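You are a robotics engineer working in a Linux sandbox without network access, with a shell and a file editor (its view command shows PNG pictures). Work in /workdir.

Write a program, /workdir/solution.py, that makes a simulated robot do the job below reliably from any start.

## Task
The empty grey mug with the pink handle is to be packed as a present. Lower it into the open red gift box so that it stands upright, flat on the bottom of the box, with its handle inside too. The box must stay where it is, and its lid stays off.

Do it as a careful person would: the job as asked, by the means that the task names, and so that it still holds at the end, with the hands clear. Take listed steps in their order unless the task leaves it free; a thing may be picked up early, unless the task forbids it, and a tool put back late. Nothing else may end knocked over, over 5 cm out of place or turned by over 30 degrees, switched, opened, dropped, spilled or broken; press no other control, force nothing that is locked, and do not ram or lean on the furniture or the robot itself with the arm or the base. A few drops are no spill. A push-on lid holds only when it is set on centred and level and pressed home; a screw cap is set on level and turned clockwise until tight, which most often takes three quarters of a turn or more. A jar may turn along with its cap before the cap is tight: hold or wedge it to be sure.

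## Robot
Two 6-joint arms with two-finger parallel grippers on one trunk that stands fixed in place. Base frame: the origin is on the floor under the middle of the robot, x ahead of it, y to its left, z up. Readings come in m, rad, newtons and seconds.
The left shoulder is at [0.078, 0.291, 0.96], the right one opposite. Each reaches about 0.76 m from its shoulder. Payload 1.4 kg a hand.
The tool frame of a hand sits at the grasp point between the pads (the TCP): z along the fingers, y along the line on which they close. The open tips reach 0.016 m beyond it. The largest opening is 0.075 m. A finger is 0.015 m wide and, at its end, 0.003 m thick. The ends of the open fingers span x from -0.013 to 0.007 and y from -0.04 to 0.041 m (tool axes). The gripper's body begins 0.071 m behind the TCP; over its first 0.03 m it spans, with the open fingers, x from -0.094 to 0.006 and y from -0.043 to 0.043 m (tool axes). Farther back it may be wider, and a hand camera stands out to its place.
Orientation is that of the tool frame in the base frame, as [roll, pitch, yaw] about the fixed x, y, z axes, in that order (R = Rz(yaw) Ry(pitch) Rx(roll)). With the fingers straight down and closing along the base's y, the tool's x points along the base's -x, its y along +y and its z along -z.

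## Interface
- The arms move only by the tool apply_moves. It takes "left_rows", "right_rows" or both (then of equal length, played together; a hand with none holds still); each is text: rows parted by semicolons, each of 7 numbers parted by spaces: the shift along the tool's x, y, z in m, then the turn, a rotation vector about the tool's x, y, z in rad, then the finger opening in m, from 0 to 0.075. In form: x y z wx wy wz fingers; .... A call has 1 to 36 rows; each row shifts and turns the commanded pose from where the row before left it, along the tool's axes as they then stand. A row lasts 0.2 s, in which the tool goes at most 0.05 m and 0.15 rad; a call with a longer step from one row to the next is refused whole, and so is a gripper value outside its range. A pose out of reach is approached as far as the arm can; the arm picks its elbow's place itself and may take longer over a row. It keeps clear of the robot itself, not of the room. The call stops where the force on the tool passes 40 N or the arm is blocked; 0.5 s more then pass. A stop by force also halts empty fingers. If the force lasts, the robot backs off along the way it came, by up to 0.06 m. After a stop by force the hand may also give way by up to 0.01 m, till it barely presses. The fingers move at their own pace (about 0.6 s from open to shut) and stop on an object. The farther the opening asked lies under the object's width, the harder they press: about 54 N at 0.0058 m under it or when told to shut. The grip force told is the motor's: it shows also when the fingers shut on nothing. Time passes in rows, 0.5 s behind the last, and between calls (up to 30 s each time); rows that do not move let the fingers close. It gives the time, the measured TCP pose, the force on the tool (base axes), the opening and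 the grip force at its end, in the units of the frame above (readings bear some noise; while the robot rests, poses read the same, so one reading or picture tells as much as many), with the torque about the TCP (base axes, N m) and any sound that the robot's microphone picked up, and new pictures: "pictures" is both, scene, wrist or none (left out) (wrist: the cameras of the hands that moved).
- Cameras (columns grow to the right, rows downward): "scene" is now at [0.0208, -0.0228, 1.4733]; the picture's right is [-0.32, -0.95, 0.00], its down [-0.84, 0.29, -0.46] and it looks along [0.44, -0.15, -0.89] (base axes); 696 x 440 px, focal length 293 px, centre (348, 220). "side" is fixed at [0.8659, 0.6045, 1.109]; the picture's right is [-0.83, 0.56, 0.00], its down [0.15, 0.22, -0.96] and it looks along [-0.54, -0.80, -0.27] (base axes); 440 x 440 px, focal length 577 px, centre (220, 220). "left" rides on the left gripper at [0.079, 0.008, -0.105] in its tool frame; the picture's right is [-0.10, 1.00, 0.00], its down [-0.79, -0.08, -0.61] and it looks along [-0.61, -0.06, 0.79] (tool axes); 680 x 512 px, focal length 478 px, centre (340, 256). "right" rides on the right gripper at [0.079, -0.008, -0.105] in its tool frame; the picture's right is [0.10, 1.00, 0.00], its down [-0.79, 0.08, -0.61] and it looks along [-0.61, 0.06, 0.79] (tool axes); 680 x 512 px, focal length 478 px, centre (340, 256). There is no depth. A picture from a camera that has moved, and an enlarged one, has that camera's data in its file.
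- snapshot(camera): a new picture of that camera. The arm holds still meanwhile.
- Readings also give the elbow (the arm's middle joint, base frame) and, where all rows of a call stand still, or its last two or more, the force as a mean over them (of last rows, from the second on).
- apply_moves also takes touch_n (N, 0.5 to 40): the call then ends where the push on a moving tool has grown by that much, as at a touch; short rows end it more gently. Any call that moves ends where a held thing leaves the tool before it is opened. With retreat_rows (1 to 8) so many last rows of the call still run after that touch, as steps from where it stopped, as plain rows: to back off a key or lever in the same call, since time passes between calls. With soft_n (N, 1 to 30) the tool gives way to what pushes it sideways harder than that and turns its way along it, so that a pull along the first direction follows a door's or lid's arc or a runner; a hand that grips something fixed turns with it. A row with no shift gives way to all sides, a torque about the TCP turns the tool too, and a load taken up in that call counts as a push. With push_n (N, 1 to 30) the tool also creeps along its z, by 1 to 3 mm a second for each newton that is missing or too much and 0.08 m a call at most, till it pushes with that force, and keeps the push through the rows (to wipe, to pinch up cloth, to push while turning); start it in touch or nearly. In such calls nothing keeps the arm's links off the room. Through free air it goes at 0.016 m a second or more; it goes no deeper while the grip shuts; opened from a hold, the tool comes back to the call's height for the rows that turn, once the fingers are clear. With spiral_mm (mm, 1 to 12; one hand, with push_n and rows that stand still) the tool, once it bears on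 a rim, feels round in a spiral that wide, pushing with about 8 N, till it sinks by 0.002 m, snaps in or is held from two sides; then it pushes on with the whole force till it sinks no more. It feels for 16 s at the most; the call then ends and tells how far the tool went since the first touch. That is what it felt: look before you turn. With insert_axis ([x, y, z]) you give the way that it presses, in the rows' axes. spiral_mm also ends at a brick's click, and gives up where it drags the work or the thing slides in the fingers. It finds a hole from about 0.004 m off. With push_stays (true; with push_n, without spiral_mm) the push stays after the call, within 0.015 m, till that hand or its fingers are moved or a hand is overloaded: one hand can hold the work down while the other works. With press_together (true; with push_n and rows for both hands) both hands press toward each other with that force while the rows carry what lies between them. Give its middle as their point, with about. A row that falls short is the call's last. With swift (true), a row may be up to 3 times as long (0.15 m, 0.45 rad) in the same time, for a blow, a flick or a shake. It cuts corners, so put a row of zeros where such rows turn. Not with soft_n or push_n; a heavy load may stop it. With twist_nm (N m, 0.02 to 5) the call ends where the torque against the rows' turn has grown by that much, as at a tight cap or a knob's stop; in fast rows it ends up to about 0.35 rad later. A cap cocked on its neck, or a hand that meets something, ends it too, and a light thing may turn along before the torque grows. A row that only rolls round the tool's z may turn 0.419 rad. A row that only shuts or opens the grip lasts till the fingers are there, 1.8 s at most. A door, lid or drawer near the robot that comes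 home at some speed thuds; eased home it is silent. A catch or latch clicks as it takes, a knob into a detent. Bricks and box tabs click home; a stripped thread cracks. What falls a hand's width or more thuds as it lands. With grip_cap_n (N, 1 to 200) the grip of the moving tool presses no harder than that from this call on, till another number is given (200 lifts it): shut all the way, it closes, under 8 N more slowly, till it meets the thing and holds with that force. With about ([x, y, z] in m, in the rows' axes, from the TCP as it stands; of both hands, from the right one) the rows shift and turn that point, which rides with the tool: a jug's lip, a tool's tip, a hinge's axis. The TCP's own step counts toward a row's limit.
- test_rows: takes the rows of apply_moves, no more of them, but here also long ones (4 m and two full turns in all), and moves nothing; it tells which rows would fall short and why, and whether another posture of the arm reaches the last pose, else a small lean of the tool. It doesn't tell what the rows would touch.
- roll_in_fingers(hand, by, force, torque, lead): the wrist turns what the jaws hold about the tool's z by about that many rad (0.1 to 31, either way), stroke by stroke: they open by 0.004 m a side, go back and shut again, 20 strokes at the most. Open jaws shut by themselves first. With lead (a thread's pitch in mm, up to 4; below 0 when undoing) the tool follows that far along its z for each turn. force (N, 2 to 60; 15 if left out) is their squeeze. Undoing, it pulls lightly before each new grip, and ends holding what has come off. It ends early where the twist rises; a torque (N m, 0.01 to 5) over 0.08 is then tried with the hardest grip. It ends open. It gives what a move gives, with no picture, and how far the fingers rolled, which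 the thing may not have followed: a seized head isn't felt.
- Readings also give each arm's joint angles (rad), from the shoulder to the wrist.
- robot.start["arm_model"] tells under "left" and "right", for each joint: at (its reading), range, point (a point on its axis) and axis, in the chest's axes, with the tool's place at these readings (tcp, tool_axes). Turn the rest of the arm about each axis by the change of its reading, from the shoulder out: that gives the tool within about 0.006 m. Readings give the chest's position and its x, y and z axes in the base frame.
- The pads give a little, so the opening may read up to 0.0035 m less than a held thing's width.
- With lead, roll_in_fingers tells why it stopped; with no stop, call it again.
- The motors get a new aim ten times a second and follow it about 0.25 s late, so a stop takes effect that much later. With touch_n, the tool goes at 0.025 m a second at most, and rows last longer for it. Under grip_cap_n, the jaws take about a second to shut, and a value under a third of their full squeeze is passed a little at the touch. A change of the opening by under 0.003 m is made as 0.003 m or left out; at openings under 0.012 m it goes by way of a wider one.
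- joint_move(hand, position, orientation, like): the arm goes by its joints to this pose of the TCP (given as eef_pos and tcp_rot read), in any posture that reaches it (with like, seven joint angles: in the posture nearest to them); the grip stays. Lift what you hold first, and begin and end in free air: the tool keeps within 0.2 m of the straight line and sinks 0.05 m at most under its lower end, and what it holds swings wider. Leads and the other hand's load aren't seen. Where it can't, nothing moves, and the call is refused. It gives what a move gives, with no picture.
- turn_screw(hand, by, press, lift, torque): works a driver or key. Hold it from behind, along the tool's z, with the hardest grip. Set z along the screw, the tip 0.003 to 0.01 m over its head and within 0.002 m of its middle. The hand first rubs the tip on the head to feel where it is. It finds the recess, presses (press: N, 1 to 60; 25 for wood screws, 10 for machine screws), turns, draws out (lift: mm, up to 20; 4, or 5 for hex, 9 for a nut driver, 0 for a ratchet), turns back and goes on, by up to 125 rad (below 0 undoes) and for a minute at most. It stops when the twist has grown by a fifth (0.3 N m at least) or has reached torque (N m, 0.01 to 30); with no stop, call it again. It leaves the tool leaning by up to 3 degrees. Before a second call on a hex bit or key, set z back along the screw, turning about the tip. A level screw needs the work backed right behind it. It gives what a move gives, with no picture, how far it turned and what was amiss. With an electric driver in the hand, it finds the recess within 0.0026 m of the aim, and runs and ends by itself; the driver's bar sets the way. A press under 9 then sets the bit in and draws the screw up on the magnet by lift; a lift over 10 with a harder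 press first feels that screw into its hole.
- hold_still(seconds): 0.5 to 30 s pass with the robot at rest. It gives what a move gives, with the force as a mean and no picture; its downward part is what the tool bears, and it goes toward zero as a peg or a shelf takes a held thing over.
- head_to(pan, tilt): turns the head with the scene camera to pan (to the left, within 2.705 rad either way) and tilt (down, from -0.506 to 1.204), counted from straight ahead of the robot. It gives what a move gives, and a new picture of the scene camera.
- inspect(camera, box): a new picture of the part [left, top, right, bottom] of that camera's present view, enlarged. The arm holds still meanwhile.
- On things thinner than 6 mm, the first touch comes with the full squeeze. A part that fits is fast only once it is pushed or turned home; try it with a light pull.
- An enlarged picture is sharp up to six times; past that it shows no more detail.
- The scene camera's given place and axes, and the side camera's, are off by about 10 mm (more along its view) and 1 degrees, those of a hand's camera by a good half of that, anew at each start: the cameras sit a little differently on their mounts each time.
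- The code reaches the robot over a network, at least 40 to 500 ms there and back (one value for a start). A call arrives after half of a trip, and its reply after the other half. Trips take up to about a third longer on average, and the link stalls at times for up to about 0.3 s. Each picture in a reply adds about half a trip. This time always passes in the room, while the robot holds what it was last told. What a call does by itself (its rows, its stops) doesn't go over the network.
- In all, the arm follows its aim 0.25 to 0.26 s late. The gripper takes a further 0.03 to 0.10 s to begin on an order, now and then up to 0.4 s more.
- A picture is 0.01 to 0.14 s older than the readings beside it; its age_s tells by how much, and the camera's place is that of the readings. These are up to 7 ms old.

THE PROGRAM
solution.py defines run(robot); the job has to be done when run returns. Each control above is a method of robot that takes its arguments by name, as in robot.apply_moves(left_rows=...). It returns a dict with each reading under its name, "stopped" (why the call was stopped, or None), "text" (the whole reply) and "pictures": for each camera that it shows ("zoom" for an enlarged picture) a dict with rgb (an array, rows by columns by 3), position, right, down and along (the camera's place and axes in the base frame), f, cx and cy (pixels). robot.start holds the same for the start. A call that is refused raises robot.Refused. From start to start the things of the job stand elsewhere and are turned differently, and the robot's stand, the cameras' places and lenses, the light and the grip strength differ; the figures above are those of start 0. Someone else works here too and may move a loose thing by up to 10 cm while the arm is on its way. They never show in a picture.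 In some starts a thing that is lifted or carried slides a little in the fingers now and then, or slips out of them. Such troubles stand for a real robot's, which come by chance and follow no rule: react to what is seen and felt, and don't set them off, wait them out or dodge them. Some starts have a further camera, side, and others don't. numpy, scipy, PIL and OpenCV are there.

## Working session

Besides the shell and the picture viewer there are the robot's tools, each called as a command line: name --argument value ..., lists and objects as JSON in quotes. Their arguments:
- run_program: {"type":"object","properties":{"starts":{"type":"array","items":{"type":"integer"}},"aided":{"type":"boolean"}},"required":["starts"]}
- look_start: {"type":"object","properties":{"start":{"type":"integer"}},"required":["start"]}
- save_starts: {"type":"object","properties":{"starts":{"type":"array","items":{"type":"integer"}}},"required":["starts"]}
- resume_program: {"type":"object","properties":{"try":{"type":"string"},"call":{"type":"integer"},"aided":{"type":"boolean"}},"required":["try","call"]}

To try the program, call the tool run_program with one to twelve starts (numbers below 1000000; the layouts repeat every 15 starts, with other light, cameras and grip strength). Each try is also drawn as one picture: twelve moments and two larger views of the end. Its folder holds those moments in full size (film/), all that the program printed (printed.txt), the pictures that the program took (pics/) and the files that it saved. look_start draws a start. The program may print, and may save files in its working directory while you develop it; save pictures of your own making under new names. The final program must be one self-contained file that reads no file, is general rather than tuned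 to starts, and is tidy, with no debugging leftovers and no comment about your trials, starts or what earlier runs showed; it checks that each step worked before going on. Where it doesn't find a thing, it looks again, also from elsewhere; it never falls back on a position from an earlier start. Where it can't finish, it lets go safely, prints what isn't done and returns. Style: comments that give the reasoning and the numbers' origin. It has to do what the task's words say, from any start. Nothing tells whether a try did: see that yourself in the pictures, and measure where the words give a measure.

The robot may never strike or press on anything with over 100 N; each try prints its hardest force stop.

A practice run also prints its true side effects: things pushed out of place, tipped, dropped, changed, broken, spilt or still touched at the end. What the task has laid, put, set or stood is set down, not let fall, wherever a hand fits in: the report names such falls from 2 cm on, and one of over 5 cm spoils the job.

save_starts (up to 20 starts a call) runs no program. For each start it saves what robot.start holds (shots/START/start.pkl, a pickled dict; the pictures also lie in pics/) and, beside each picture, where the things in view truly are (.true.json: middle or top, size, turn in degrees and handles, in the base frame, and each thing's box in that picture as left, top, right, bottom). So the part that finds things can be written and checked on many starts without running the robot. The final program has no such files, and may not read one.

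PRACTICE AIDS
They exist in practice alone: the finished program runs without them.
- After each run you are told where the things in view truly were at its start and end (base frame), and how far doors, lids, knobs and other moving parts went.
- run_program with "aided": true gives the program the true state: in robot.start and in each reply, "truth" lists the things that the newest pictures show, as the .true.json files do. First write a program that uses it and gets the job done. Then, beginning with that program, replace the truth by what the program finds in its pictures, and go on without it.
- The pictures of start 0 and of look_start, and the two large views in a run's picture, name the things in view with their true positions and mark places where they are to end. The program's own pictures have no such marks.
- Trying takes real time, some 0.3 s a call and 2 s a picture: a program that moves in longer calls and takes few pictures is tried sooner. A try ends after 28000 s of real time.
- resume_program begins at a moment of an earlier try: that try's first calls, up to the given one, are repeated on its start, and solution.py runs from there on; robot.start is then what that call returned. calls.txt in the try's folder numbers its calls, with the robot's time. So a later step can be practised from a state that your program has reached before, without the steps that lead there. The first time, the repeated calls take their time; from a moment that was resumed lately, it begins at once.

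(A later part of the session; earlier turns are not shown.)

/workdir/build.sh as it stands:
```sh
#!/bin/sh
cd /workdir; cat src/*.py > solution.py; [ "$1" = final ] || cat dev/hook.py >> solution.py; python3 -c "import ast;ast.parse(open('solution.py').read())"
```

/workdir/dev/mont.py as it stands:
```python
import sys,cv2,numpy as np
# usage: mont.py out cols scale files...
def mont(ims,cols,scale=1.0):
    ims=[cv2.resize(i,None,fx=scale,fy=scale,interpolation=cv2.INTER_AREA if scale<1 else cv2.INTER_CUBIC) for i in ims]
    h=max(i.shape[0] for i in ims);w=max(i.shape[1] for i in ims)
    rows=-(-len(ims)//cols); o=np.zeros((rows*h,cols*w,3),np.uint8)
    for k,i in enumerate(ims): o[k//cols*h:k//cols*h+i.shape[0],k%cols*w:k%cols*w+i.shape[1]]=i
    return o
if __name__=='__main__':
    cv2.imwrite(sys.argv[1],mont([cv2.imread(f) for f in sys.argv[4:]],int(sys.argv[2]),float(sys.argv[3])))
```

```bash
cd /workdir; cat src/30_arm.py src/40_plan.py
```

```text
# ---------------------------------------------------------------------------
# The arms.  All goals are true poses, in the frame that the head camera sets;
# each arm keeps how its true pose differs from its reading.
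# ---------------------------------------------------------------------------
OPEN = 0.075
POINTING_DOWN = np.diag([-1.0, 1.0, -1.0])
JOINT_STIFFNESS = (80.0, 80.0, 10.0)    # N m/rad of shoulder, elbow and wrist, from their sag under a load


class Trouble(Exception):
    """A step did not work as planned."""


def tool_axes(azimuth, tilt):
    """Fingers `tilt` from straight down towards `azimuth`, closing level across that way."""
    return turn(azimuth * UP) @ turn((0, -tilt, 0)) @ POINTING_DOWN


def between(a, b, share):
    return Pose(a.p + share * (b.p - a.p), turn(share * turn_vector(b.R @ a.R.T)) @ a.R)


class Link:
    """The robot, with its newest readings."""

    def __init__(self, robot):
        self.robot, self.now = robot, dict(robot.start)

    def call(self, name, **arguments):
        reply = getattr(self.robot, name)(**arguments)
        self.now.update(reply)
        return reply

    def picture(self, camera):
        return Picture(self.call("snapshot", camera=camera)["pictures"][camera])


class Arm:
    def __init__(self, link, side):
        self.link, self.side = link, side
        self.sign = 1 if side == "left" else -1
        self.opening = OPEN
        self.error = Pose(np.zeros(3), np.eye(3))       # true pose = reading @ error
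        self.mount = None                               # the camera in the tool frame
        start = link.robot.start
        model = start["arm_model"][side]
        base, shoulder, _, elbow, wrist, swivel, roll = np.array(model["point"]) + start["chest position"]
        tool = Pose(np.add(model["tcp"], start["chest position"]), np.array(model["tool_axes"]).T)
        self.base = np.r_[base[:2], shoulder[2]]
        self.shoulder_out = np.linalg.norm(shoulder - self.base)
        self.upper, self.fore = np.linalg.norm(elbow - shoulder), np.linalg.norm(wrist - elbow)
        # The last two axes cross in one point, which lies in the arm's upright plane.
        axes = np.array(model["axis"][5:7]).T
        cross = swivel + axes[:, 0] * np.linalg.lstsq(axes, roll - swivel, rcond=None)[0][0]
        self.cross, self.neck = tool.inward(cross), np.linalg.norm(cross - wrist)

    def reading(self):
        now = self.link.now
        return Pose(now[self.side + "_eef_pos"],
                    Rotation.from_euler("xyz", now[self.side + "_tcp_rot"]).as_matrix())

    def pose(self):
        return self.reading() @ self.error

    def width(self):
        return self.link.now[self.side + "_grip_width"]

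    def joints_at(self, reading):
        """Shoulder and wrist joint for this tool pose, and the unit vector along the neck."""
        cross = reading.outward(self.cross)
        out = unit((cross - self.base) * (1, 1, 0))
        neck = unit(out * (out @ reading.R[:, 2]) + UP * reading.R[2, 2])
        return self.base + self.shoulder_out * out, cross - self.neck * neck, neck

    def spare_reach(self, pose):
        """How far (m) the arm could stretch beyond this pose; below zero if it can't get there."""
        shoulder, wrist, neck = self.joints_at(pose @ self.error.inv())
        span = np.linalg.norm(wrist - shoulder)
        spare = self.upper + self.fore - span
        if spare > 0:
            fold = np.arccos(np.clip((span ** 2 + self.fore ** 2 - self.upper ** 2) / (2 * span * self.fore), -1, 1))
            forearm = np.arcsin((wrist[2] - shoulder[2]) / span) - fold
            bend = forearm - np.arctan2(neck[2], neck @ unit((wrist - self.base) * (1, 1, 0)))
            if bend > 98 * DEG:             # the wrist's range ends 102 degrees down from the forearm
                return -0.01
        return spare

    def screens(self):
        """What this arm hides from the other cameras."""
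        pose = self.pose()
        _, wrist, _ = self.joints_at(self.reading())
        elbow = np.array(self.link.now[self.side + "_elbow"])
        link = block((-0.04, 0.04), (-0.04, 0.04), (-0.04, 0.04))
        stalk = solid(block((0.0, 0.1), (-0.025, 0.025), (-0.135, -0.09)))
        return [(pose, hand_solids(self.width()) + [stalk]),
                (upright(np.zeros(3), 0), [solid(np.vstack([link + wrist, link + elbow]))])]

    def rows(self, goals, step, opening):
        """Rows from where the tool is read to be through these goals, in straight lines."""
        rows, here = [], self.reading()
        for goal in goals:
            goal = goal @ self.error.inv()
            swing = turn_vector(here.R.T @ goal.R)
            count = int(max(np.linalg.norm(goal.p - here.p) / step, np.linalg.norm(swing) / (3 * step))) + 1
            for i in range(count):
                shift = (goal.p - here.p) / count @ between(here, goal, i / count).R
                rows.append(" ".join("%.5f" % v for v in (*shift, *swing / count, opening)))
            here = goal
        return rows

    def play(self, rows, **options):
        for i in range(0, len(rows), 36):
            reply = self.link.call("apply_moves", **{self.side + "_rows": "; ".join(rows[i:i + 36])}, **options)
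            if reply["stopped"]:
                raise Trouble("the %s arm was stopped (%s)" % (self.side, reply["stopped"]))

    def move(self, *goals, step=0.035, **options):
        """Go through the goals, `step` m a row."""
        self.play(self.rows(goals, step, self.opening), **options)

    def settle(self, goal, within=0.002, tries=3):
        """The soft joints come to rest some mm off: make up for that."""
        for _ in range(tries):
            here = self.pose()
            if np.linalg.norm(goal.p - here.p) < within and np.linalg.norm(turn_vector(goal.R @ here.R.T)) < DEG:
                break
            self.move(goal, step=0.01)

    def braced(self, goal, weight, at):
        """The goal to ask for so that the arm ends at `goal` while it takes up `weight` (N,
        below zero to give it off) that hangs at the point `at`."""
        shoulder, wrist, _ = self.joints_at(self.reading())
        axis = np.cross(unit((wrist - self.base) * (1, 1, 0)), UP)
        shift, swing = np.zeros(3), np.zeros(3)
        for joint, stiffness in zip((shoulder, self.link.now[self.side + "_elbow"], wrist), JOINT_STIFFNESS):
            bend = axis * (np.cross(at - joint, weight * UP) @ axis) / stiffness
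            shift, swing = shift + np.cross(bend, goal.p - joint), swing + bend
        return Pose(goal.p + shift, turn(swing) @ goal.R)

    def grip(self, opening, **options):
        self.opening = opening
        self.play(["0 0 0 0 0 0 %.4f" % opening] * 3, **options)

    def measure_mount(self):
        """Find the camera's place on the hand from the open fingers in its picture."""
        picture = self.link.picture(self.side)
        told = self.reading().inv() @ picture.told
        camera = Camera(told, doubt(0.006, 0.6 * DEG), [picture])
        fingers = Body(upright(np.zeros(3), 0), doubt(FIXED, FIXED),
                       lambda eye: finger_marks(self.width()), middle=np.zeros(3))
        lock_on(camera, fingers, camera, 0.018, depths=np.arange(-0.012, 0.013, 0.004))
        fit([camera], [fingers], (0.003, 0.002, 0.002, 0.001, 0.001, 0.0006, 0.0006))
        self.mount = camera.pose() if agreement(camera, fingers)[0] > 0.5 else told

    def camera(self, metres, radians, screens=()):
        """A new picture of the hand's camera, expected where the hand is believed to be."""
        picture = self.link.picture(self.side)
        return Camera(self.pose() @ self.mount, doubt(metres, radians), [picture], screens,
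                      own=(self.mount.inv(), hand_solids(self.width())))

    def learn(self, seen, in_hand):
        """Something that rides at `in_hand` was seen at `seen`: that tells where the hand is."""
        self.error = self.reading().inv() @ seen @ in_hand.inv()

    def azimuth_to(self, point):
        return np.arctan2(point[1] - self.base[1], point[0] - self.base[0])

    def park(self, wider=0.0):
        """Beside the head camera's view of the table, with the light floor behind the open fingers."""
        goal = Pose((0.23 - 0.6 * wider, self.sign * (0.45 + wider), 1.0), tool_axes(self.sign * 1.2, 0))
        if np.linalg.norm(self.pose().p - goal.p) > 0.04:
            self.opening = OPEN
            self.move(goal)


# ---------------------------------------------------------------------------
# Planning.  The mug is wider than the hand opens, so it is pinched by its wall.
# The arms reach it only with the hand tilted; the fingers then close across the
# arm's direction, on the mug's left or right side, which also leaves the hand
# above the box.  How the hand is turned at each end sets the handle into a
# corner of the box, the only place where it has room to spare.
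# ---------------------------------------------------------------------------
FINGER_TIP = np.array([0.0065, 0, 0.017])       # the lowest point of a tilted pad
APPROACH_OPENING = 0.045            # 20 mm of play on each side of the wall
RELEASE_OPENING = 0.019             # 5 mm a side more than a pinch reads
CARRY_HEIGHT = BOX_H + 0.026        # of the mug's foot: clears the box after a slide in the fingers
STAGING_HEIGHT = 0.025              # of the foot, while the mug is only moved across the table
TILTS = np.arange(20, 64, 4) * DEG  # beyond 60 degrees the palm comes down to the box's rim
SWINGS = np.arange(-32, 33, 4) * DEG            # of the hand, away from its arm's own direction
NO_WAY = 1000.0                     # the cost of what can't be done


def grip_on(side, tilt):
    """The tool's pose on a mug whose x is the hand's azimuth; `side` is 1 on its left."""
    # The flatter the finger, the longer the chord of the wall that it spans: keep that
    # under 40 mm, and put its middle where the wall runs along the pads.
    depth = min(0.030, 0.028 - 0.0004 * (tilt / DEG - 45))
    ahead = 0.45 * depth * (np.tan(tilt) + np.tan(tilt - 45 * DEG))
    R = tool_axes(0, tilt)
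    return Pose((ahead, side * MUG_BORE, MUG_H - depth) - R @ FINGER_TIP, R)


def hand_azimuth(tool):
    pointing = tool.R[:, 2] - tool.R[:, 0]          # at any tilt, one of the two points ahead
    return np.arctan2(pointing[1], pointing[0])


def finger_points(opening):
    """The backs of both fingers along their two edges, in the tool frame."""
    behind = np.linspace(-0.017, 0.05, 14)
    thickness = np.interp(behind, (-0.017, 0.0097, 0.0217, 0.05), (0.002, 0.0067, 0.012, 0.025))
    far_edge = np.interp(behind, (-0.017, -0.0078, 0.0097, 0.05), (-0.004, -0.0131, -0.0245, -0.06))
    return np.vstack([np.c_[x, side * (opening / 2 + thickness), -behind]
                      for x in (np.full(14, 0.0075), far_edge) for side in (-1, 1)])


def housing_points(arm):
    """The corners of the hand camera's housing and of the palm, in the tool frame."""
    return np.vstack([arm.mount.outward(block((-0.023, 0, 0.023), (-0.023, 0, 0.023), (-0.025, 0.003))),
                      block((0.016,), (-0.05, 0, 0.05), (-0.06, -0.1))])


HANDLE_POINTS = handle_line(np.linspace(0, 6, 19))[0]
MUG_POINTS = np.vstack([MUG_R * heading(np.arange(0, 360, 7.5) * DEG)]
                       + [HANDLE_POINTS + HANDLE_TUBE * heading(a * DEG) for a in range(-90, 91, 45)])


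def gap_to_box(points, box):
    """How far the nearest of these points stays from the outside of the box."""
    local = box.inward(points)
    return np.maximum(abs(local[:, :2]).max(1) - BOX_OUT, local[:, 2] - BOX_H).min()


def lowered_points(held):
    """All that goes below the box's rim, in the frame of a mug held at `held`."""
    fingers = held.inward(finger_points(RELEASE_OPENING))
    return np.vstack([MUG_POINTS, fingers[fingers[:, 2] < BOX_H - BOX_FLOOR + 0.005]])


def seat(box, yaw, points):
    """Where a mug with this yaw stands best in the box, and the play it then has each way."""
    flat = (points @ turn((yaw - box.yaw) * UP).T)[:, :2]
    low, high = flat.min(0), flat.max(0)
    return upright(box.outward(np.r_[-(low + high) / 2, BOX_FLOOR]), yaw), BOX_ROOM - (high - low).max() / 2


def shortfall(value, least, ample):
    """The cost of a margin: none from `ample` on, 10 at `least`, no way under that."""
    return NO_WAY if value < least else 10 * max(0.0, (ample - value) / (ample - least)) ** 2


def reach_cost(arm, tool, lift, least):
    return shortfall(min(arm.spare_reach(tool), arm.spare_reach(tool.shifted(lift * UP))), least, 0.045)


def swing_cost(swing):
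    """Turned sideways, the camera behind the hand comes near whatever stands beside."""
    return (swing / (20 * DEG)) ** 2


def best_seat(arm, held, box, least_spare=0.015):
    """The cheapest way to stand a mug held like this in the box: (cost, the mug's pose)."""
    points, housing = lowered_points(held), housing_points(arm)
    straight = arm.azimuth_to(box.p) - hand_azimuth(held.inv())
    best = (NO_WAY, None)
    for swing in SWINGS:
        mug, play = seat(box, straight + swing, points)
        cost = swing_cost(swing) + 2 * shortfall(play, 0.005, 0.014)
        if cost < best[0]:
            tool = mug @ held.inv()
            cost += (reach_cost(arm, tool, CARRY_HEIGHT, least_spare)
                     + shortfall(gap_to_box(tool.outward(housing), box), 0.008, 0.02))
            if cost < best[0]:
                best = (cost, mug)
    return best


def grasps(arms, mug, box, lift):
    """All ways to take the mug and raise it by `lift`, cheapest first: (cost, arm, held)."""
    found, fingers = [], finger_points(APPROACH_OPENING)
    for arm, side, tilt, swing in itertools.product(arms, (-1, 1), TILTS, SWINGS):
        tool = upright(mug.p, arm.azimuth_to(mug.p) + swing) @ grip_on(side, tilt)
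        # A steep hand pinches deeper and keeps its camera high; one on the mug's outer
        # side hides less from the head.
        cost = (swing_cost(swing) + (max(tilt - 36 * DEG, 0) / (9 * DEG)) ** 2 + (side != arm.sign)
                + reach_cost(arm, tool, lift, 0.015))
        if cost < NO_WAY:
            held = tool.inv() @ mug
            to_handle = np.linalg.norm(held.outward(HANDLE_POINTS)[:, None] - fingers, axis=2).min()
            hand = tool.outward(np.vstack([fingers, housing_points(arm)]))
            cost += shortfall(to_handle - HANDLE_TUBE, 0.008, 0.018) + shortfall(gap_to_box(hand, box), 0.008, 0.025)
            if cost < NO_WAY:
                found.append((cost, arm, held))
    return sorted(found, key=lambda way: way[0])


def best_packing(arms, mug, box):
    """The cheapest way to take the mug and stand it in the box: (cost, arm, held)."""
    best = (NO_WAY, None, None)
    for cost, arm, held in grasps(arms, mug, box, CARRY_HEIGHT):
        if cost >= best[0]:
            break
        cost += best_seat(arm, held, box)[0]
        if cost < best[0]:
            best = (cost, arm, held)
    return best


def staging_places(arms, mug, box, table):
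    """Free places for the mug, the best first: within easy reach of the arm nearest the box."""
    packer = min(arms, key=lambda arm: np.linalg.norm(arm.base - box.p))
    steps = np.arange(-0.18, 0.181, 0.015)
    places = mug.p + block(steps, steps, (0,))
    ways = mug.p + np.linspace(0, 1, 25)[:, None, None] * (places - mug.p)
    # The handle sweeps 78 mm round the place; on the way, the foot's 40 mm must be clear.
    free = ((table.room_at(places) > 0.075) & (np.linalg.norm(places - box.p, axis=1) > 0.18)
            & (table.room_at(ways).min(0) > min(0.045, 0.8 * table.room_at(mug.p))))
    far = np.linalg.norm((places - packer.base)[:, :2], axis=1)
    cost = np.maximum(far, 0.56) + 0.15 * np.linalg.norm(places - mug.p, axis=1)
    return places[free][np.argsort(cost[free])]


def best_staging(arms, mug, box, table):
    """The cheapest way to stand the mug somewhere else and pack it from there:
    (cost of both, arm, held, the mug's new pose)."""
    best, tried = (NO_WAY, None, None, None), []
    takes = grasps(arms, mug, box, STAGING_HEIGHT)
    for place in staging_places(arms, mug, box, table):
        if len(tried) == 4 or any(np.linalg.norm(place - other) < 0.04 for other in tried):
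            continue
        tried.append(place)
        for swing in (0, -20 * DEG, 20 * DEG):
            moves = []
            for cost, arm, held in takes[:40]:
                staged = upright(place, arm.azimuth_to(place) + swing - hand_azimuth(held.inv()))
                moves.append((cost + swing_cost(swing) + reach_cost(arm, staged @ held.inv(), STAGING_HEIGHT, 0.015)
                              + passing_cost(arm, held, mug, staged, box), arm, held, staged))
            cost, arm, held, staged = min(moves, key=lambda move: move[0], default=best)
            if 0.5 * cost < best[0] and cost < NO_WAY:      # half: a low carry asks less of the grip
                cost = 0.5 * cost + best_packing(arms, staged, box)[0]
                if cost < best[0]:
                    best = (cost, arm, held, staged)
    return best


def passing_cost(arm, held, start, end, box):
    """For how near mug and hand come to the box on a low way between these poses of the mug."""
    points = np.vstack([MUG_POINTS, held.inward(np.vstack([finger_points(RELEASE_OPENING), housing_points(arm)]))])
    gap = min(gap_to_box(between(start, end, share).outward(points), box) for share in (0.25, 0.5, 0.75, 1))
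    return shortfall(gap, 0.012, 0.03)


def lookout(arm, target, head):
    """Where this arm holds its camera to see the target from as far beside the head as it can,
    or None."""
    best, heads_view = (0, None), unit(target - head)
    # Look through the middle of the open fingers, 15 mm past their tips.
    gap = unit(np.array([0.0, 0.0, 0.032]) - arm.mount.p)
    ahead = tool_axes(0, 0) @ gap
    for azimuth, slope, distance in itertools.product(np.arange(-120, 121, 6) * DEG, np.arange(16, 41, 8) * DEG,
                                                      np.arange(0.4, 0.8, 0.04)):
        R = tool_axes(azimuth, 90 * DEG - slope - np.arctan2(ahead[0], -ahead[2]))
        view = R @ gap
        tool = Pose(target - distance * view - R @ arm.mount.p, R)
        merit = np.linalg.norm(np.cross(view, heads_view)) / distance
        if (merit > best[0] and arm.sign * np.cross(view, heads_view)[2] > 0
                and abs(wrap(azimuth - arm.azimuth_to(tool.p))) < 70 * DEG
                and tool.p[2] > TABLE_Z + 0.21 and 0.025 < arm.spare_reach(tool) < 0.3):
            best = (merit, tool)
    return best[1]
```

```bash
cd /workdir; cat src/50_job.py dev/hook.py
```

```text
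# ---------------------------------------------------------------------------
# The job.
# ---------------------------------------------------------------------------
MUG_WEIGHT = 3.4                    # N, from the force readings with and without it
HEAD_VIEWS = [(-0.1, 0.87, 0.0), (-0.5, 0.8, 0.1), (0.35, 0.8, 0.1)]     # pan, tilt, arms wider by
COMFORTABLE = 14.0                  # a plan up to this cost is carried out as it is
ROUNDS = 6
SMALL_TURNS = [(0, 0, 0)] + [5 * DEG * heading(k * 60 * DEG) for k in range(6)]


def level(v):
    return unit(v * (1, 1, 0))


def still(thing):
    """The thing as something to measure a camera by."""
    return Body(thing, doubt(FIXED, FIXED), thing.marks, thing.solids)


class Job:
    def __init__(self, robot):
        self.link = Link(robot)
        self.arms = [Arm(self.link, side) for side in ("left", "right")]
        self.eye = self.wide = None     # the head camera's fitted pose and its whole view
        self.box = self.mug = None
        self.arm = self.held = None     # the arm at work and the mug's pose in its hand
        self.holding = False
        self.watcher = None             # the other arm, while its camera looks on

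    # --- the head camera ---------------------------------------------------
    def zoom(self, point, radius):
        middle = self.wide.project(self.eye, point)
        half = radius * self.wide.f / np.linalg.norm(point - self.eye.p)
        low = np.clip(middle - half, 0, self.wide.size - 20)
        high = np.clip(middle + half, low + 20, self.wide.size)
        reply = self.link.call("inspect", camera="scene", box=[int(v) for v in (*low, *high)])
        return Picture(reply["pictures"]["zoom"])

    def head(self, *pictures, doubts=doubt(FIXED, FIXED)):
        return Camera(self.eye, doubts, pictures, [s for arm in self.arms for s in arm.screens()])

    def find_box(self):
        """The box and an enlarged picture of it, or None twice."""
        known = [self.box.pose()] if self.box else []
        for guess in known + box_guesses(self.eye, self.wide, TABLE_Z):
            camera = self.head(self.zoom(guess.p + 0.05 * UP, 0.13))
            box = box_body(guess, [0.03, 0.03, 0.015, 0.02, 0.02, 0.3])
            lock_on(camera, box, box, 0.02)
            fit([camera], [box], (0.01, 0.008) + NARROWING)
            share, hits = agreement(camera, box)
            if share > 0.65 and hits > 45:
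                return box, camera.pictures[0]
        return None, None

    def find_mug(self, box, box_picture):
        """The mug, in the box or on the table, and an enlarged picture of it, or None twice."""
        for guess in [None] + mug_guesses(self.eye, self.wide, TABLE_Z):
            camera = self.head(box_picture if guess is None else self.zoom(guess.p + 0.05 * UP, 0.1))
            mug = Body(guess or box.shifted(BOX_FLOOR * UP), [0.03, 0.03, 0.015, 0.02, 0.02, FIXED],
                       body_marks, [MUG_SOLID])
            lock_on(camera, mug, mug, 0.03, others=[box])
            fit([camera], [mug, still(box)], (0.006,) + NARROWING)
            share, hits = agreement(camera, mug, [box])
            if share > 0.7 and hits > 60:
                yaw, pink = handle_yaw([camera], mug, [box])
                if pink > 1:            # the pen pot has the mug's size, but no handle
                    return mug_body(mug @ upright(np.zeros(3), yaw), mug.doubt), camera.pictures[0]
        return None, None

    def survey(self):
        """Find box and mug, with the arms out of the way.  That both stand level also
        corrects the head camera's told pose, which is good to 10 mm and a degree."""
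        for pan, tilt, wider in HEAD_VIEWS:
            for arm in self.arms:
                arm.park(wider)
            self.wide = Picture(self.link.call("head_to", pan=pan, tilt=tilt)["pictures"]["scene"])
            self.eye = self.wide.told
            box, box_picture = self.find_box()
            mug, mug_picture = self.find_mug(box, box_picture) if box else (None, None)
            if mug:
                break
        else:
            raise Trouble("I can't find the mug standing upright" if box else "I can't find the box")
        inside = abs(box.inward(mug.p)[:2]).max() < BOX_OUT + MUG_R - 0.01
        box.expected, box.doubt = upright(np.r_[box.p[:2], TABLE_Z], box.yaw), standing(0.05, 0.0005, 0.5)
        mug.expected = upright(np.r_[mug.p[:2], TABLE_Z + inside * BOX_FLOOR], mug.yaw)
        mug.doubt = [0.05, 0.05, 0.01, 0.1, 0.1, 0.5] if inside else standing(0.05, 0.0005, 0.5)
        camera = self.head(*{id(p): p for p in (box_picture, mug_picture)}.values(), doubts=doubt(0.01, DEG))
        fit([camera], [box, mug])
        self.eye, self.box, self.mug = camera.pose(), box, mug

    def packed(self):
        """Upright, down on the floor (a mug on its handle would be 15 mm higher), all inside."""
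        mug = self.box.inv() @ self.mug
        return (mug.lean < 4 * DEG and mug.p[2] < BOX_FLOOR + 0.008
                and abs(mug.outward(MUG_POINTS)[:, :2]).max() < BOX_ROOM + 0.003)

    # --- taking the mug ----------------------------------------------------
    def check_unmoved(self):
        """Someone may have moved mug or box since the survey."""
        apart = np.linalg.norm(self.mug.p - self.box.p)
        camera = self.head(self.zoom((self.mug.p + self.box.p) / 2 + 0.05 * UP, apart / 2 + 0.1))
        for name, thing in (("mug", self.mug), ("box", self.box)):
            share, hits = agreement(camera, thing, [self.mug, self.box])
            if 0 < share < 0.4 and hits / share > 40:
                raise Trouble("the %s is no longer where it was" % name)

    def locate_hand(self, reach):
        """The readings can be 20 mm and 7 degrees off: find the hand from the mug in its camera."""
        camera = self.arm.camera(0.012, 4 * DEG)
        mug = Body(self.mug, doubt(FIXED, FIXED), body_marks)
        lock_on(camera, mug, camera, reach, depths=np.arange(-0.02, 0.021, 0.01), rolls=(-0.07, 0, 0.07),
                others=[self.box])
        fit([camera], [mug, still(self.box)])
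        share, hits = agreement(camera, mug, [self.box])
        if share < 0.6 or hits < 30:
            raise Trouble("the hand's camera doesn't find the mug where it was")
        self.arm.learn(camera.pose(), self.arm.mount)

    def take(self, arm, held):
        self.arm, self.held = arm, held
        grasp = self.mug @ held.inv()
        stand_off = grasp.shifted(-0.1 * heading(hand_azimuth(grasp)) + 0.07 * UP)
        over = grasp.shifted(0.042 * UP)            # the tips 12 mm or more above the rim
        arm.opening = APPROACH_OPENING
        arm.move(stand_off.shifted(0.06 * UP), stand_off)
        self.check_unmoved()
        self.locate_hand(0.05)
        arm.move(stand_off, over, step=0.02)
        self.locate_hand(0.012)
        arm.settle(over)
        arm.move(grasp, step=0.01)
        arm.settle(grasp)
        if np.linalg.norm(arm.pose().p - grasp.p) > 0.006:
            raise Trouble("the fingers don't get down over the mug's wall")
        arm.grip(0.0)
        self.held, self.holding = arm.pose().inv() @ self.mug, True
        self.check_grip()

    def check_grip(self):
        """Flat pads on the curved 4 mm wall read 6 to 12 mm."""
        if not 0.003 < self.arm.width() < 0.016:
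            raise Trouble("the fingers don't hold the mug's wall")

    def in_hand(self):
        return self.arm.pose() @ self.held

    def lift(self, height):
        """Straight up: without bracing, the weight would bend the arm and drag the mug by 2 cm."""
        arm, start = self.arm, self.arm.pose()
        arm.move(arm.braced(start.shifted(0.025 * UP), MUG_WEIGHT, self.in_hand().p), step=0.008)
        arm.move(start.shifted(height * UP), step=0.015)
        arm.settle(start.shifted(height * UP), within=0.004)
        self.check_grip()

    # --- watching the held mug ---------------------------------------------
    def post_watcher(self):
        """The head can't tell near from far to a few mm; the free hand's camera, from the side, can."""
        watcher = next(arm for arm in self.arms if arm is not self.arm)
        post = lookout(watcher, self.box.p + 0.11 * UP, self.eye.p)
        if post is None:
            return
        self.watcher = watcher
        for reach in (0.08, 0.02):      # the first look shows how far off the hand points
            watcher.move(post)
            camera, box = watcher.camera(0.015, 4 * DEG, self.arm.screens()), still(self.box)
            camera.screens.append((self.in_hand(), [MUG_SOLID]))
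            lock_on(camera, box, camera, reach, depths=np.arange(-0.03, 0.031, 0.015), rolls=np.arange(-6, 7, 3) * DEG)
            fit([camera], [box])
            share, hits = agreement(camera, box)
            if share < 0.6 or hits < 30:
                raise Trouble("the free hand's camera doesn't find the box")
            watcher.learn(camera.pose(), watcher.mount)

    def watch(self, reach, turns=((0, 0, 0),)):
        """Measure the held mug and the box, and from the mug, where the hand is."""
        mug = mug_body(self.in_hand(), doubt(0.006, 3 * DEG))
        box = box_body(self.box, standing(0.005, FIXED, 2 * DEG))
        apart = np.linalg.norm(mug.p - box.p)
        cameras = [self.head(self.zoom((mug.p + box.p) / 2 + 0.05 * UP, apart / 2 + 0.1))]
        if self.watcher:
            cameras.append(self.watcher.camera(0.003, 0.5 * DEG, self.arm.screens()))
        lock_in_space(cameras, mug, (reach,) * 3, turns, [box])
        fit(cameras, [box, mug], NARROWING[2:])
        for name, thing in (("box", box), ("mug", mug)):
            if max(agreement(camera, thing, [box, mug])[0] for camera in cameras) < 0.55:
                raise Trouble("I can't see the %s where it should be" % name)
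        self.box = box
        self.arm.learn(mug, self.held)

    # --- setting it down ---------------------------------------------------
    def steer(self, mug):
        """Bring the held mug to this pose, downwards in short steps that each mend the last."""
        arm, goal, stalls = self.arm, mug @ self.held.inv(), 0
        while (drop := arm.pose().p[2] - goal.p[2]) > 0.012:
            arm.move(goal.shifted((drop - 0.012) * UP), step=0.006)
            stalls = stalls + 1 if arm.pose().p[2] - goal.p[2] > drop - 0.003 else 0
            if stalls > 3:                          # friction accounts for 25 mm of lost travel at most
                raise Trouble("something stops the mug on its way down")
        arm.settle(goal, within=0.0015, tries=4)
        self.check_grip()

    def set_down(self, mug):
        """Feel for the ground under this pose, hand the weight over to it, and let go."""
        arm, goal, stalls = self.arm, mug @ self.held.inv(), 0
        for _ in range(30):
            height = arm.pose().p[2] - goal.p[2]
            arm.move(goal.shifted((height - 0.005) * UP), step=0.005)
            stalls = stalls + 1 if arm.pose().p[2] - goal.p[2] > height - 0.0015 else 0
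            if stalls >= (2 if height < 0.008 else 7):
                break
        else:
            raise Trouble("I feel no ground under the mug")
        if height > 0.015:
            raise Trouble("something stops the mug on its way down")
        # Two stalled steps have given off a third of the weight; with most of the rest
        # off too, the arm doesn't spring up when the fingers open.
        rest = goal.shifted((arm.pose().p[2] - goal.p[2]) * UP)
        arm.move(arm.braced(rest, -0.5 * MUG_WEIGHT, mug.p), step=0.005)
        self.let_go()

    def let_go(self):
        self.arm.grip(RELEASE_OPENING)
        self.holding = False
        self.arm.move(self.arm.pose().shifted(0.06 * UP), step=0.01)

    def choose_seat(self):
        cost, mug = best_seat(self.arm, self.held, self.box, least_spare=0.005)
        if cost >= NO_WAY:
            raise Trouble("held like this, the mug doesn't go into the box")
        return mug.yaw

    def pack(self, arm, held):
        self.take(arm, held)
        self.lift(CARRY_HEIGHT)
        self.watch(0.015, SMALL_TURNS)
        points, yaw = lowered_points(self.held), self.choose_seat()
        above = seat(self.box, yaw, points)[0].shifted((CARRY_HEIGHT - BOX_FLOOR) * UP)
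        self.carry(above)
        self.post_watcher()
        self.watch(0.025, SMALL_TURNS)
        # The foot's heights over the box's floor at which it is measured and centred again.
        for height in (CARRY_HEIGHT - BOX_FLOOR, BOX_H + 0.004, 0.06, 0.022):
            for _ in range(4):
                goal, play = seat(self.box, yaw, points)
                self.steer(goal.shifted(height * UP))
                self.watch(0.009)
                mug = self.box.inv() @ self.in_hand()
                if (BOX_ROOM - abs(mug.outward(points)[:, :2]).max() > min(0.008, 0.6 * play)
                        and mug.lean < 3 * DEG):
                    break
            else:
                raise Trouble("the mug won't stay centred over the box")
        self.set_down(seat(self.box, yaw, points)[0])

    def stage(self, arm, held, staged):
        """Stand the mug where it can be packed from."""
        self.take(arm, held)
        self.lift(STAGING_HEIGHT)
        self.carry(staged.shifted(STAGING_HEIGHT * UP))
        self.set_down(staged)

    def carry(self, mug):
        goal = mug @ self.held.inv()
        self.arm.move(goal, step=0.018)
        self.arm.settle(goal, within=0.004, tries=2)
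        self.check_grip()

    # --- all together ------------------------------------------------------
    def put_back(self):
        """Stand the mug where it was taken from."""
        here = self.in_hand()
        if np.linalg.norm((here.p - self.mug.p)[:2]) > 0.02:
            near_box = np.linalg.norm((here.p - self.box.p)[:2]) < 0.17
            height = TABLE_Z + (CARRY_HEIGHT if near_box else STAGING_HEIGHT)
            for pose in (here, self.mug):
                self.carry(pose.shifted((max(height, here.p[2]) - pose.p[2]) * UP))
        if self.in_hand().p[2] > self.mug.p[2] + 0.03:
            self.steer(self.mug.shifted(0.02 * UP))
        self.set_down(self.mug)

    def withdraw(self):
        """Both hands empty, then up, back and away from the things."""
        if self.watcher:
            self.watcher.park()
            self.watcher = None
        if self.holding and self.arm.width() > 0.002:
            self.put_back()
        if self.arm:
            self.holding, self.arm.opening = False, max(self.arm.opening, RELEASE_OPENING)
            hand = self.arm.pose()
            clear = hand.shifted(max(TABLE_Z + MUG_H + 0.045 - hand.p[2], 0) * UP)
            self.arm.move(clear, step=0.01)
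            self.arm.move(clear.shifted(-0.1 * level(hand.p - self.arm.base) + 0.06 * UP))
            self.arm.park()
            self.arm = None

    def advance(self):
        """Pack the mug or, if that would stretch the arm or cramp the hand, move it to a better place."""
        cost, arm, held = best_packing(self.arms, self.mug, self.box)
        if cost > COMFORTABLE:
            table = TableMap(self.head(self.zoom(self.mug.p, 0.27)), self.mug)
            staged_cost, *staging = best_staging(self.arms, self.mug, self.box, table)
            if staged_cost + 3 < cost and staged_cost < NO_WAY:
                return self.stage(*staging)
        if cost >= NO_WAY:
            raise Trouble("neither arm can take the mug and reach the box with it")
        self.pack(arm, held)


def run(robot):
    job = Job(robot)
    for arm in job.arms:
        arm.park()
        arm.measure_mount()
    for _ in range(ROUNDS):
        try:
            job.withdraw()
            job.survey()
            if job.packed():
                print("The mug stands in the box.")
                return
            job.advance()
        except Trouble as trouble:
            print("Starting over: %s." % trouble)
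    print("Not done.")


# ======================= development hook =======================
import pickle as _pk, time as _tm, traceback as _tb
def _r(x,k=1e3,n=1): return np.round(np.asarray(x,float)*k,n).tolist()
class _Rec:
    def __init__(s,robot): s._r=robot; s.log=[]; s.start=robot.start; s.Refused=robot.Refused
    def __getattr__(s,n):
        f=getattr(s._r,n)
        def g(**k):
            r=f(**k); s.log.append((n,k,r))
            if r.get('stopped') or 'sound' in r.get('text','') : print('   !!',len(s.log),n,r.get('stopped'),[l for l in r['text'].split('\n') if 'sound' in l or 'stop' in l])
            return r
        return g
_S={'n':0,'fits':[]}
import builtins as _bi
_det=open('detail.txt','w')
def print(*a):
    _bi.print(*a,file=_det,flush=True); t=str(a[0])
    if not t.startswith(('fit',' >','  ##','   !!')): _bi.print(*[str(x)[:150] if 'Traceback' not in t else x for x in a])
def _draw(cam,things,pic):
    im=pic.rgb[...,::-1].copy()
    for t in things:
        _,u,n,K=visible_marks(cam,pic,t,things)
        if not len(u): continue
        w=max(0.0009*pixels_per_metre(cam,pic,t),1.5); off,st=find_edges(pic,u,n,K,w)
        for p,o,s in zip(u,off,st): cv2.circle(im,tuple(np.round(p*8).astype(int)),9,(0,255,0) if s>3 and abs(o)<=w else (255,0,255),-1,cv2.LINE_AA,3)
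    return im
_fit=fit
def fit(cameras,things,*a,**k):
    import sys
    _fit(cameras,things,*a,**k); _S['n']+=1; who=sys._getframe(1).f_code.co_name
    ims=[_draw(c,things,p) for c in cameras for p in c.pictures]; H=max(i.shape[0] for i in ims)
    cv2.imwrite('fit%03d_%s.jpg'%(_S['n'],who),np.hstack([np.pad(i,((0,H-i.shape[0]),(0,0),(0,0))) for i in ims]),[1,90])
    s='fit%03d c%d %s'%(_S['n'],len(_S['rec'].log),who)
    for t in things:
        s+=' | '+' '.join('%.2f/%d'%agreement(c,t,things) for c in cameras)
        if t.doubt[0]>1e-5: s+=' p%s y%.0f l%.1f d%s'%(_r(t.p),t.yaw/DEG,t.lean/DEG,_r(t.p-t.expected.p))
    for c in cameras:
        if c.doubt[0]>1e-5: s+=' | cam%s %s'%(_r(c.p-c.expected.p,n=0),_r(turn_vector(c.R@c.expected.R.T),1/DEG))
    print(s)
    _S['fits'].append((who,len(_S['rec'].log),[(c.p,c.R,c.expected.p,c.expected.R,c.doubt) for c in cameras],[(t.p,t.R,getattr(t.marks,'__name__',''),t.expected.p,t.expected.R,t.doubt) for t in things]))
def _wrap(cls,name,after=None):
    f=getattr(cls,name)
    def g(self,*a,**k):
        try: r=f(self,*a,**k)
        except Trouble as e: print('  ##',name,'trouble:',e); raise
        if after: after(self,r,*a,**k)
        return r
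    setattr(cls,name,g)
def _truth(link): return [(t['name'][-3:],t['centre'],t['yaw'],t['tilt'],t['foot_top_z'][0]) for t in link.now.get('truth',[]) if t['name'] in('mug','gift box') and 'centre' in t]
def _state(tag):
    def f(j,r,*a,**k):
        if j.arm is None or j.held is None: print(' >',tag); return
        m=j.in_hand(); b=j.box.inv()@m
        print(' >',tag,'c%d t%.0f'%(len(_S['rec'].log),j.link.now['clock']),'mug',_r(m.p,n=0),'inbox',_r(b.p),'yaw %.0f lean %.1f'%(b.yaw/DEG,b.lean/DEG),'w %.1f'%(j.arm.width()*1e3),'Fz',j.link.now[j.arm.side+'_wrist_force'][2],'spare %.0f'%(j.arm.spare_reach(j.arm.pose())*1e3),*(['off',_r(m.p-a[0].p)] if a and isinstance(a[0],Pose) else []),*_truth(j.link))
    return f
for _n in('take','lift','carry','steer','set_down','let_go'): _wrap(Job,_n,_state(_n))
_wrap(Job,'survey',lambda j,r:print(' > survey packed',j.packed(),*_truth(j.link)))
_bs=best_staging
def best_staging(arms,mug,box,table):
    r=_bs(arms,mug,box,table); im=cv2.cvtColor(np.clip(table.room*2500,0,255).astype(np.uint8),cv2.COLOR_GRAY2BGR); im[table.room==0]=(0,0,255)
    for q in staging_places(arms,mug,box,table): cv2.circle(im,tuple(((q[:2]-table.corner)/table.CELL).astype(int)),0,(0,160,0),-1)
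    if r[1]:
        cv2.circle(im,tuple(((r[3].p[:2]-table.corner)/table.CELL).astype(int)),13,(255,0,0),1); G=mug@r[2].inv()
        print(' > staging cost %.1f %s tilt %.0f to'%(r[0],r[1].side,np.arccos(-G.R[2,2])/DEG),_r(r[3].p),'%.0f'%(r[3].yaw/DEG))
    else: print(' > no staging')
    cv2.imwrite('table%03d.png'%_S['n'],cv2.resize(im.transpose(1,0,2)[::-1,::-1],None,fx=2.5,fy=2.5))
    return r
_bp=best_packing
def best_packing(arms,mug,box):
    import sys
    c,a,held=_bp(arms,mug,box)
    if a and sys._getframe(1).f_code.co_name!='best_staging':
        G=mug@held.inv(); az=np.arctan2(G.R[1,2],G.R[0,2]); c2,m=best_seat(a,held,box)
        print(' > plan cost %.1f %s side %d tilt %.0f swing %.0f handle %.0f play %.1f'%(c,a.side,np.sign(np.cross(heading(az),G.p-mug.p)[2]),np.arccos(-G.R[2,2])/DEG,(az-a.azimuth_to(mug.p))/DEG,wrap(mug.yaw-az)/DEG,seat(box,m.yaw,lowered_points(held))[1]*1e3))
    return c,a,held
_run=run
def run(robot):
    rec=_S['rec']=_Rec(robot); t=_tm.process_time()
    try: _run(rec)
    except Exception: print(_tb.format_exc())
    finally:
        _pk.dump((rec.start,rec.log),open('log.pkl','wb')); _pk.dump(_S['fits'],open('fits.pkl','wb')); print('calls',len(rec.log),'cpu %.0f'%(_tm.process_time()-t))
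```

```bash
cd /workdir; ./build.sh; cat dev/p1.py dev/load.py; time python3 dev/p1.py
```

```text
exec(open('dev/load.py').read())
import time
class FR:
    def __init__(s,st): s.start=st
st=pickle.load(open('shots/0/start.pkl','rb'))
link=Link(FR(st)); arms=[Arm(link,h) for h in('left','right')]
for a in arms: a.mount=a.reading().inv()@Picture(st['pictures'][a.side]).told
def describe(arms,mug,box):
    t=time.time(); c,a,held=best_packing(arms,mug,box)
    if a is None: return 'none %.1fs'%(time.time()-t)
    G=mug@held.inv(); tilt=np.arccos(-G.R[2,2]); az=np.arctan2(G.R[1,2],G.R[0,2]); c2,m=best_seat(a,held,box); T=m@held.inv(); az2=np.arctan2(T.R[1,2],T.R[0,2])
    return 'cost %5.1f (%4.1f) %5s side %2d tilt %2.0f swing %3.0f %3.0f handle %4.0f play %.1f spare %.0f %.0f gap %.0f  %.1fs'%(c,c2,a.side,np.sign(np.cross(heading(az),G.p-mug.p)[2]),tilt/DEG,(az-a.azimuth_to(mug.p))/DEG,(az2-a.azimuth_to(box.p))/DEG,wrap(mug.yaw-az)/DEG,seat(box,m.yaw,lowered_points(held))[1]*1e3,a.spare_reach(G.shifted(CARRY_HEIGHT*UP))*1e3,a.spare_reach(T.shifted(CARRY_HEIGHT*UP))*1e3,gap_to_box(T.outward(housing_points(a)),box)*1e3,time.time()-t)
def truth(s):
    (x,y,w),(bx,by,bw)=TT[s]; w=(w+17)*DEG
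    return upright(np.array([x,y,.75])-.019*heading(w),w),upright((bx,by,.75),bw*DEG)
if __name__=='__main__':
  for s in TT: print(s,describe(arms,*truth(s)))
import glob,sys,pickle,json
sys.path.insert(0,'/workdir/dev')
for _f in sorted(glob.glob('/workdir/src/*.py')): exec(compile(open(_f).read(),_f,'exec'))
from tt import TT
from mont import mont
np.set_printoptions(precision=4, suppress=True, linewidth=170)
def draw(cam,things,pic=None,crop=None):
    pic=pic or cam.pictures[0]; im=pic.rgb[...,::-1].copy(); al=[]
    for t in things:
        _,u,n,K=visible_marks(cam,pic,t,things)
        if not len(u): continue
        w=max(0.0009*pixels_per_metre(cam,pic,t),1.5); off,st=find_edges(pic,u,n,K,w); al.append(u)
        for p,o,s in zip(u,off,st): cv2.circle(im,tuple(np.round(p*8).astype(int)),10,(0,255,0) if s>3 and abs(o)<=w else (255,0,255),-1,cv2.LINE_AA,3)
    if crop and al:
        u=np.vstack(al); a=np.maximum(u.min(0)-crop,0).astype(int); b=(u.max(0)+crop).astype(int); im=im[a[1]:b[1],a[0]:b[0]]
    return im
def tool(r,h): return Pose(r[h+'_eef_pos'],Rotation.from_euler('xyz',r[h+'_tcp_rot']).as_matrix())
0 cost  11.8 ( 6.5)  left side  1 tilt 56 swing -12  12 handle -155 play 10.5 spare 44 29 gap 19  0.2s
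1 cost  26.6 (17.4)  left side  1 tilt 60 swing  -8  24 handle  -91 play 8.5 spare 32 19 gap 16  0.1s
2 cost   5.1 ( 0.4) right side  1 tilt 48 swing   0  -4 handle   42 play 12.8 spare 38 79 gap 25  0.3s
3 cost   1.2 ( 0.7) right side -1 tilt 40 swing  12 -12 handle -156 play 12.9 spare 59 44 gap 25  0.1s
4 none 0.1s
5 cost  17.5 ( 7.1) right side -1 tilt 60 swing -12  -8 handle   27 play 9.1 spare 29 87 gap 16  0.2s
6 none 0.2s
7 cost   8.4 ( 2.0) right side  1 tilt 56 swing   0  24 handle  124 play 12.6 spare 38 159 gap 19  0.5s
8 cost   8.7 ( 0.5)  left side  1 tilt 56 swing -32   8 handle  115 play 12.9 spare 54 45 gap 19  0.1s
9 cost   4.3 ( 1.2) right side -1 tilt 48 swing -16  20 handle -128 play 13.1 spare 37 53 gap 25  0.1s
10 none 0.1s
11 cost  11.0 ( 5.9)  left side  1 tilt 56 swing  -8  12 handle  -35 play 9.5 spare 128 38 gap 19  0.4s
12 cost   9.1 ( 1.2) right side  1 tilt 52 swing  16  20 handle   13 play 13.0 spare 36 87 gap 23  0.1s
13 cost   8.1 ( 1.8) right side -1 tilt 56 swing   0  24 handle  -50 play 12.8 spare 39 90 gap 19  0.2s
14 none 0.1s
real	0m3.354s
user	0m3.418s
sys	0m0.072s
```

```bash
cd /workdir; ls runs/ runs/008_start6 runs/008_start6/pics | head -120; grep -n "locate_hand\|take" runs/008_start6/printed.txt | cut -c1-220
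```

```text
runs/:
002_start0
003_start0
003_start12
003_start6
003_start8
004_start0
004_start10
004_start6
004_start8
005_start6
006_start6
007_start0
007_start2
007_start3
007_start5
008_start1
008_start2
008_start3
008_start4
008_start5
008_start6

runs/008_start6:
calls.txt
film
film.png
fit001_measure_mount.jpg
fit002_measure_mount.jpg
fit003_find_box.jpg
fit004_find_mug.jpg
fit005_find_mug.jpg
fit006_survey.jpg
fit007_find_box.jpg
fit008_find_mug.jpg
fit009_find_mug.jpg
fit010_survey.jpg
fit011_locate_hand.jpg
fit012_locate_hand.jpg
fit013_find_box.jpg
fit014_find_mug.jpg
fit015_find_mug.jpg
fit016_survey.jpg
fit017_locate_hand.jpg
fit018_locate_hand.jpg
fit019_watch.jpg
fit020_find_box.jpg
fit021_find_mug.jpg
fit022_find_mug.jpg
fit023_survey.jpg
fit024_locate_hand.jpg
fit025_locate_hand.jpg
fit026_watch.jpg
fit027_find_box.jpg
fit028_find_mug.jpg
fit029_find_mug.jpg
fit030_survey.jpg
fit031_locate_hand.jpg
fit032_locate_hand.jpg
fit033_watch.jpg
fit034_find_box.jpg
fit035_find_mug.jpg
fit036_find_mug.jpg
fit037_survey.jpg
fit038_locate_hand.jpg
fit039_locate_hand.jpg
fits.pkl
log.pkl
pics
printed.txt
solution.py
table006.png
table010.png
table016.png
table023.png
table030.png
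table037.png

runs/008_start6/pics:
000_left.json
000_left.png
000_right.json
000_right.png
000_scene.json
000_scene.png
000_side.json
000_side.png
001_left.json
001_left.png
003_right.json
003_right.png
004_scene.json
004_scene.png
005_zoom.json
005_zoom.png
006_zoom.json
006_zoom.png
007_zoom.json
007_zoom.png
008_scene.json
008_scene.png
009_zoom.json
009_zoom.png
010_zoom.json
010_zoom.png
011_zoom.json
011_zoom.png
014_zoom.json
014_zoom.png
015_left.json
015_left.png
017_left.json
017_left.png
055_scene.json
055_scene.png
056_zoom.json
056_zoom.png
057_zoom.json
057_zoom.png
058_zoom.json
9:Starting over: neither arm can take the mug and reach the box with it.
16:fit011 c14 locate_hand | 0.91/109 | 0.00/0 | cam[-7.0, 4.0, 4.0] [-1.3, 6.9, 0.2]
17:fit012 c16 locate_hand | 0.85/94 | 0.00/0 | cam[-3.0, -0.0, -5.0] [-0.1, -0.6, -0.5]
18: > take c22 t26 mug [616.0, 125.0, 750.0] inbox [294.9, 36.1, 0.2] yaw -146 lean 0.0 w 6.7 Fz -0.1 spare 56 ('mug', [0.633, 0.113, 0.8], -89.0, 0, 0.75) ('box', [0.581, -0.166, 0.798], 164.0, 0, 0.75)
30:fit017 c53 locate_hand | 0.86/101 | 0.00/0 | cam[-8.0, -12.0, -5.0] [-4.1, 3.6, -1.4]
31:fit018 c55 locate_hand | 0.83/44 | 0.00/0 | cam[8.0, 15.0, -6.0] [1.6, -0.2, 0.9]
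32: > take c63 t79 mug [530.0, 175.0, 750.0] inbox [319.5, 133.1, 0.2] yaw -155 lean 0.0 w 7.6 Fz 3.3 spare 61 ('mug', [0.543, 0.156, 0.802], -93.0, 6, 0.745) ('box', [0.581, -0.166, 0.798], 164.0, 0, 0.75)
46:fit024 c96 locate_hand | 0.77/82 | 0.00/0 | cam[-10.0, -14.0, 5.0] [-1.2, 0.3, -0.9]
47:fit025 c98 locate_hand | 0.93/51 | 0.00/0 | cam[9.0, 22.0, -9.0] [2.3, -1.3, 1.4]
48: > take c105 t133 mug [540.0, 169.0, 750.0] inbox [316.4, 121.5, 0.1] yaw -151 lean 0.0 w 5.9 Fz 3.3 spare 57 ('mug', [0.555, 0.147, 0.802], -89.0, 9, 0.742) ('box', [0.581, -0.166, 0.798], 164.0, 0, 0.75)
62:fit031 c139 locate_hand | 0.73/80 | 0.00/0 | cam[-12.0, -20.0, 10.0] [-1.8, 1.7, -1.6]
63:fit032 c141 locate_hand | 0.91/41 | 0.00/0 | cam[7.0, 20.0, -8.0] [2.2, -0.8, 0.9]
64: > take c149 t189 mug [550.0, 162.0, 750.0] inbox [312.7, 109.6, 0.0] yaw -146 lean 0.0 w 6.5 Fz 3.2 spare 49 ('mug', [0.569, 0.141, 0.802], -84.0, 8, 0.742) ('box', [0.581, -0.166, 0.798], 164.0, 0, 0.75)
77:fit038 c191 locate_hand | 0.98/131 | 0.18/3 | cam[5.0, 1.0, 4.0] [-0.6, 0.2, -1.1]
78:fit039 c193 locate_hand | 0.96/108 | 0.00/0 | cam[-2.0, 1.0, -4.0] [-0.2, -0.5, -0.1]
79: > take c197 t247 mug [577.0, 157.0, 750.0] inbox [314.6, 81.9, 0.3] yaw -150 lean 0.0 w 5.9 Fz 1.1 spare 66 ('mug', [0.591, 0.142, 0.801], -94.0, 1, 0.75) ('box', [0.581, -0.166, 0.798], 164.0, 0, 0.75)
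```

```bash
cd /workdir; python3 dev/mont.py /tmp/a.png 2 1.0 runs/008_start6/fit017_locate_hand.jpg runs/008_start6/fit018_locate_hand.jpg runs/008_start6/fit024_locate_hand.jpg runs/008_start6/fit025_locate_hand.jpg
```

```text
(no output)
```

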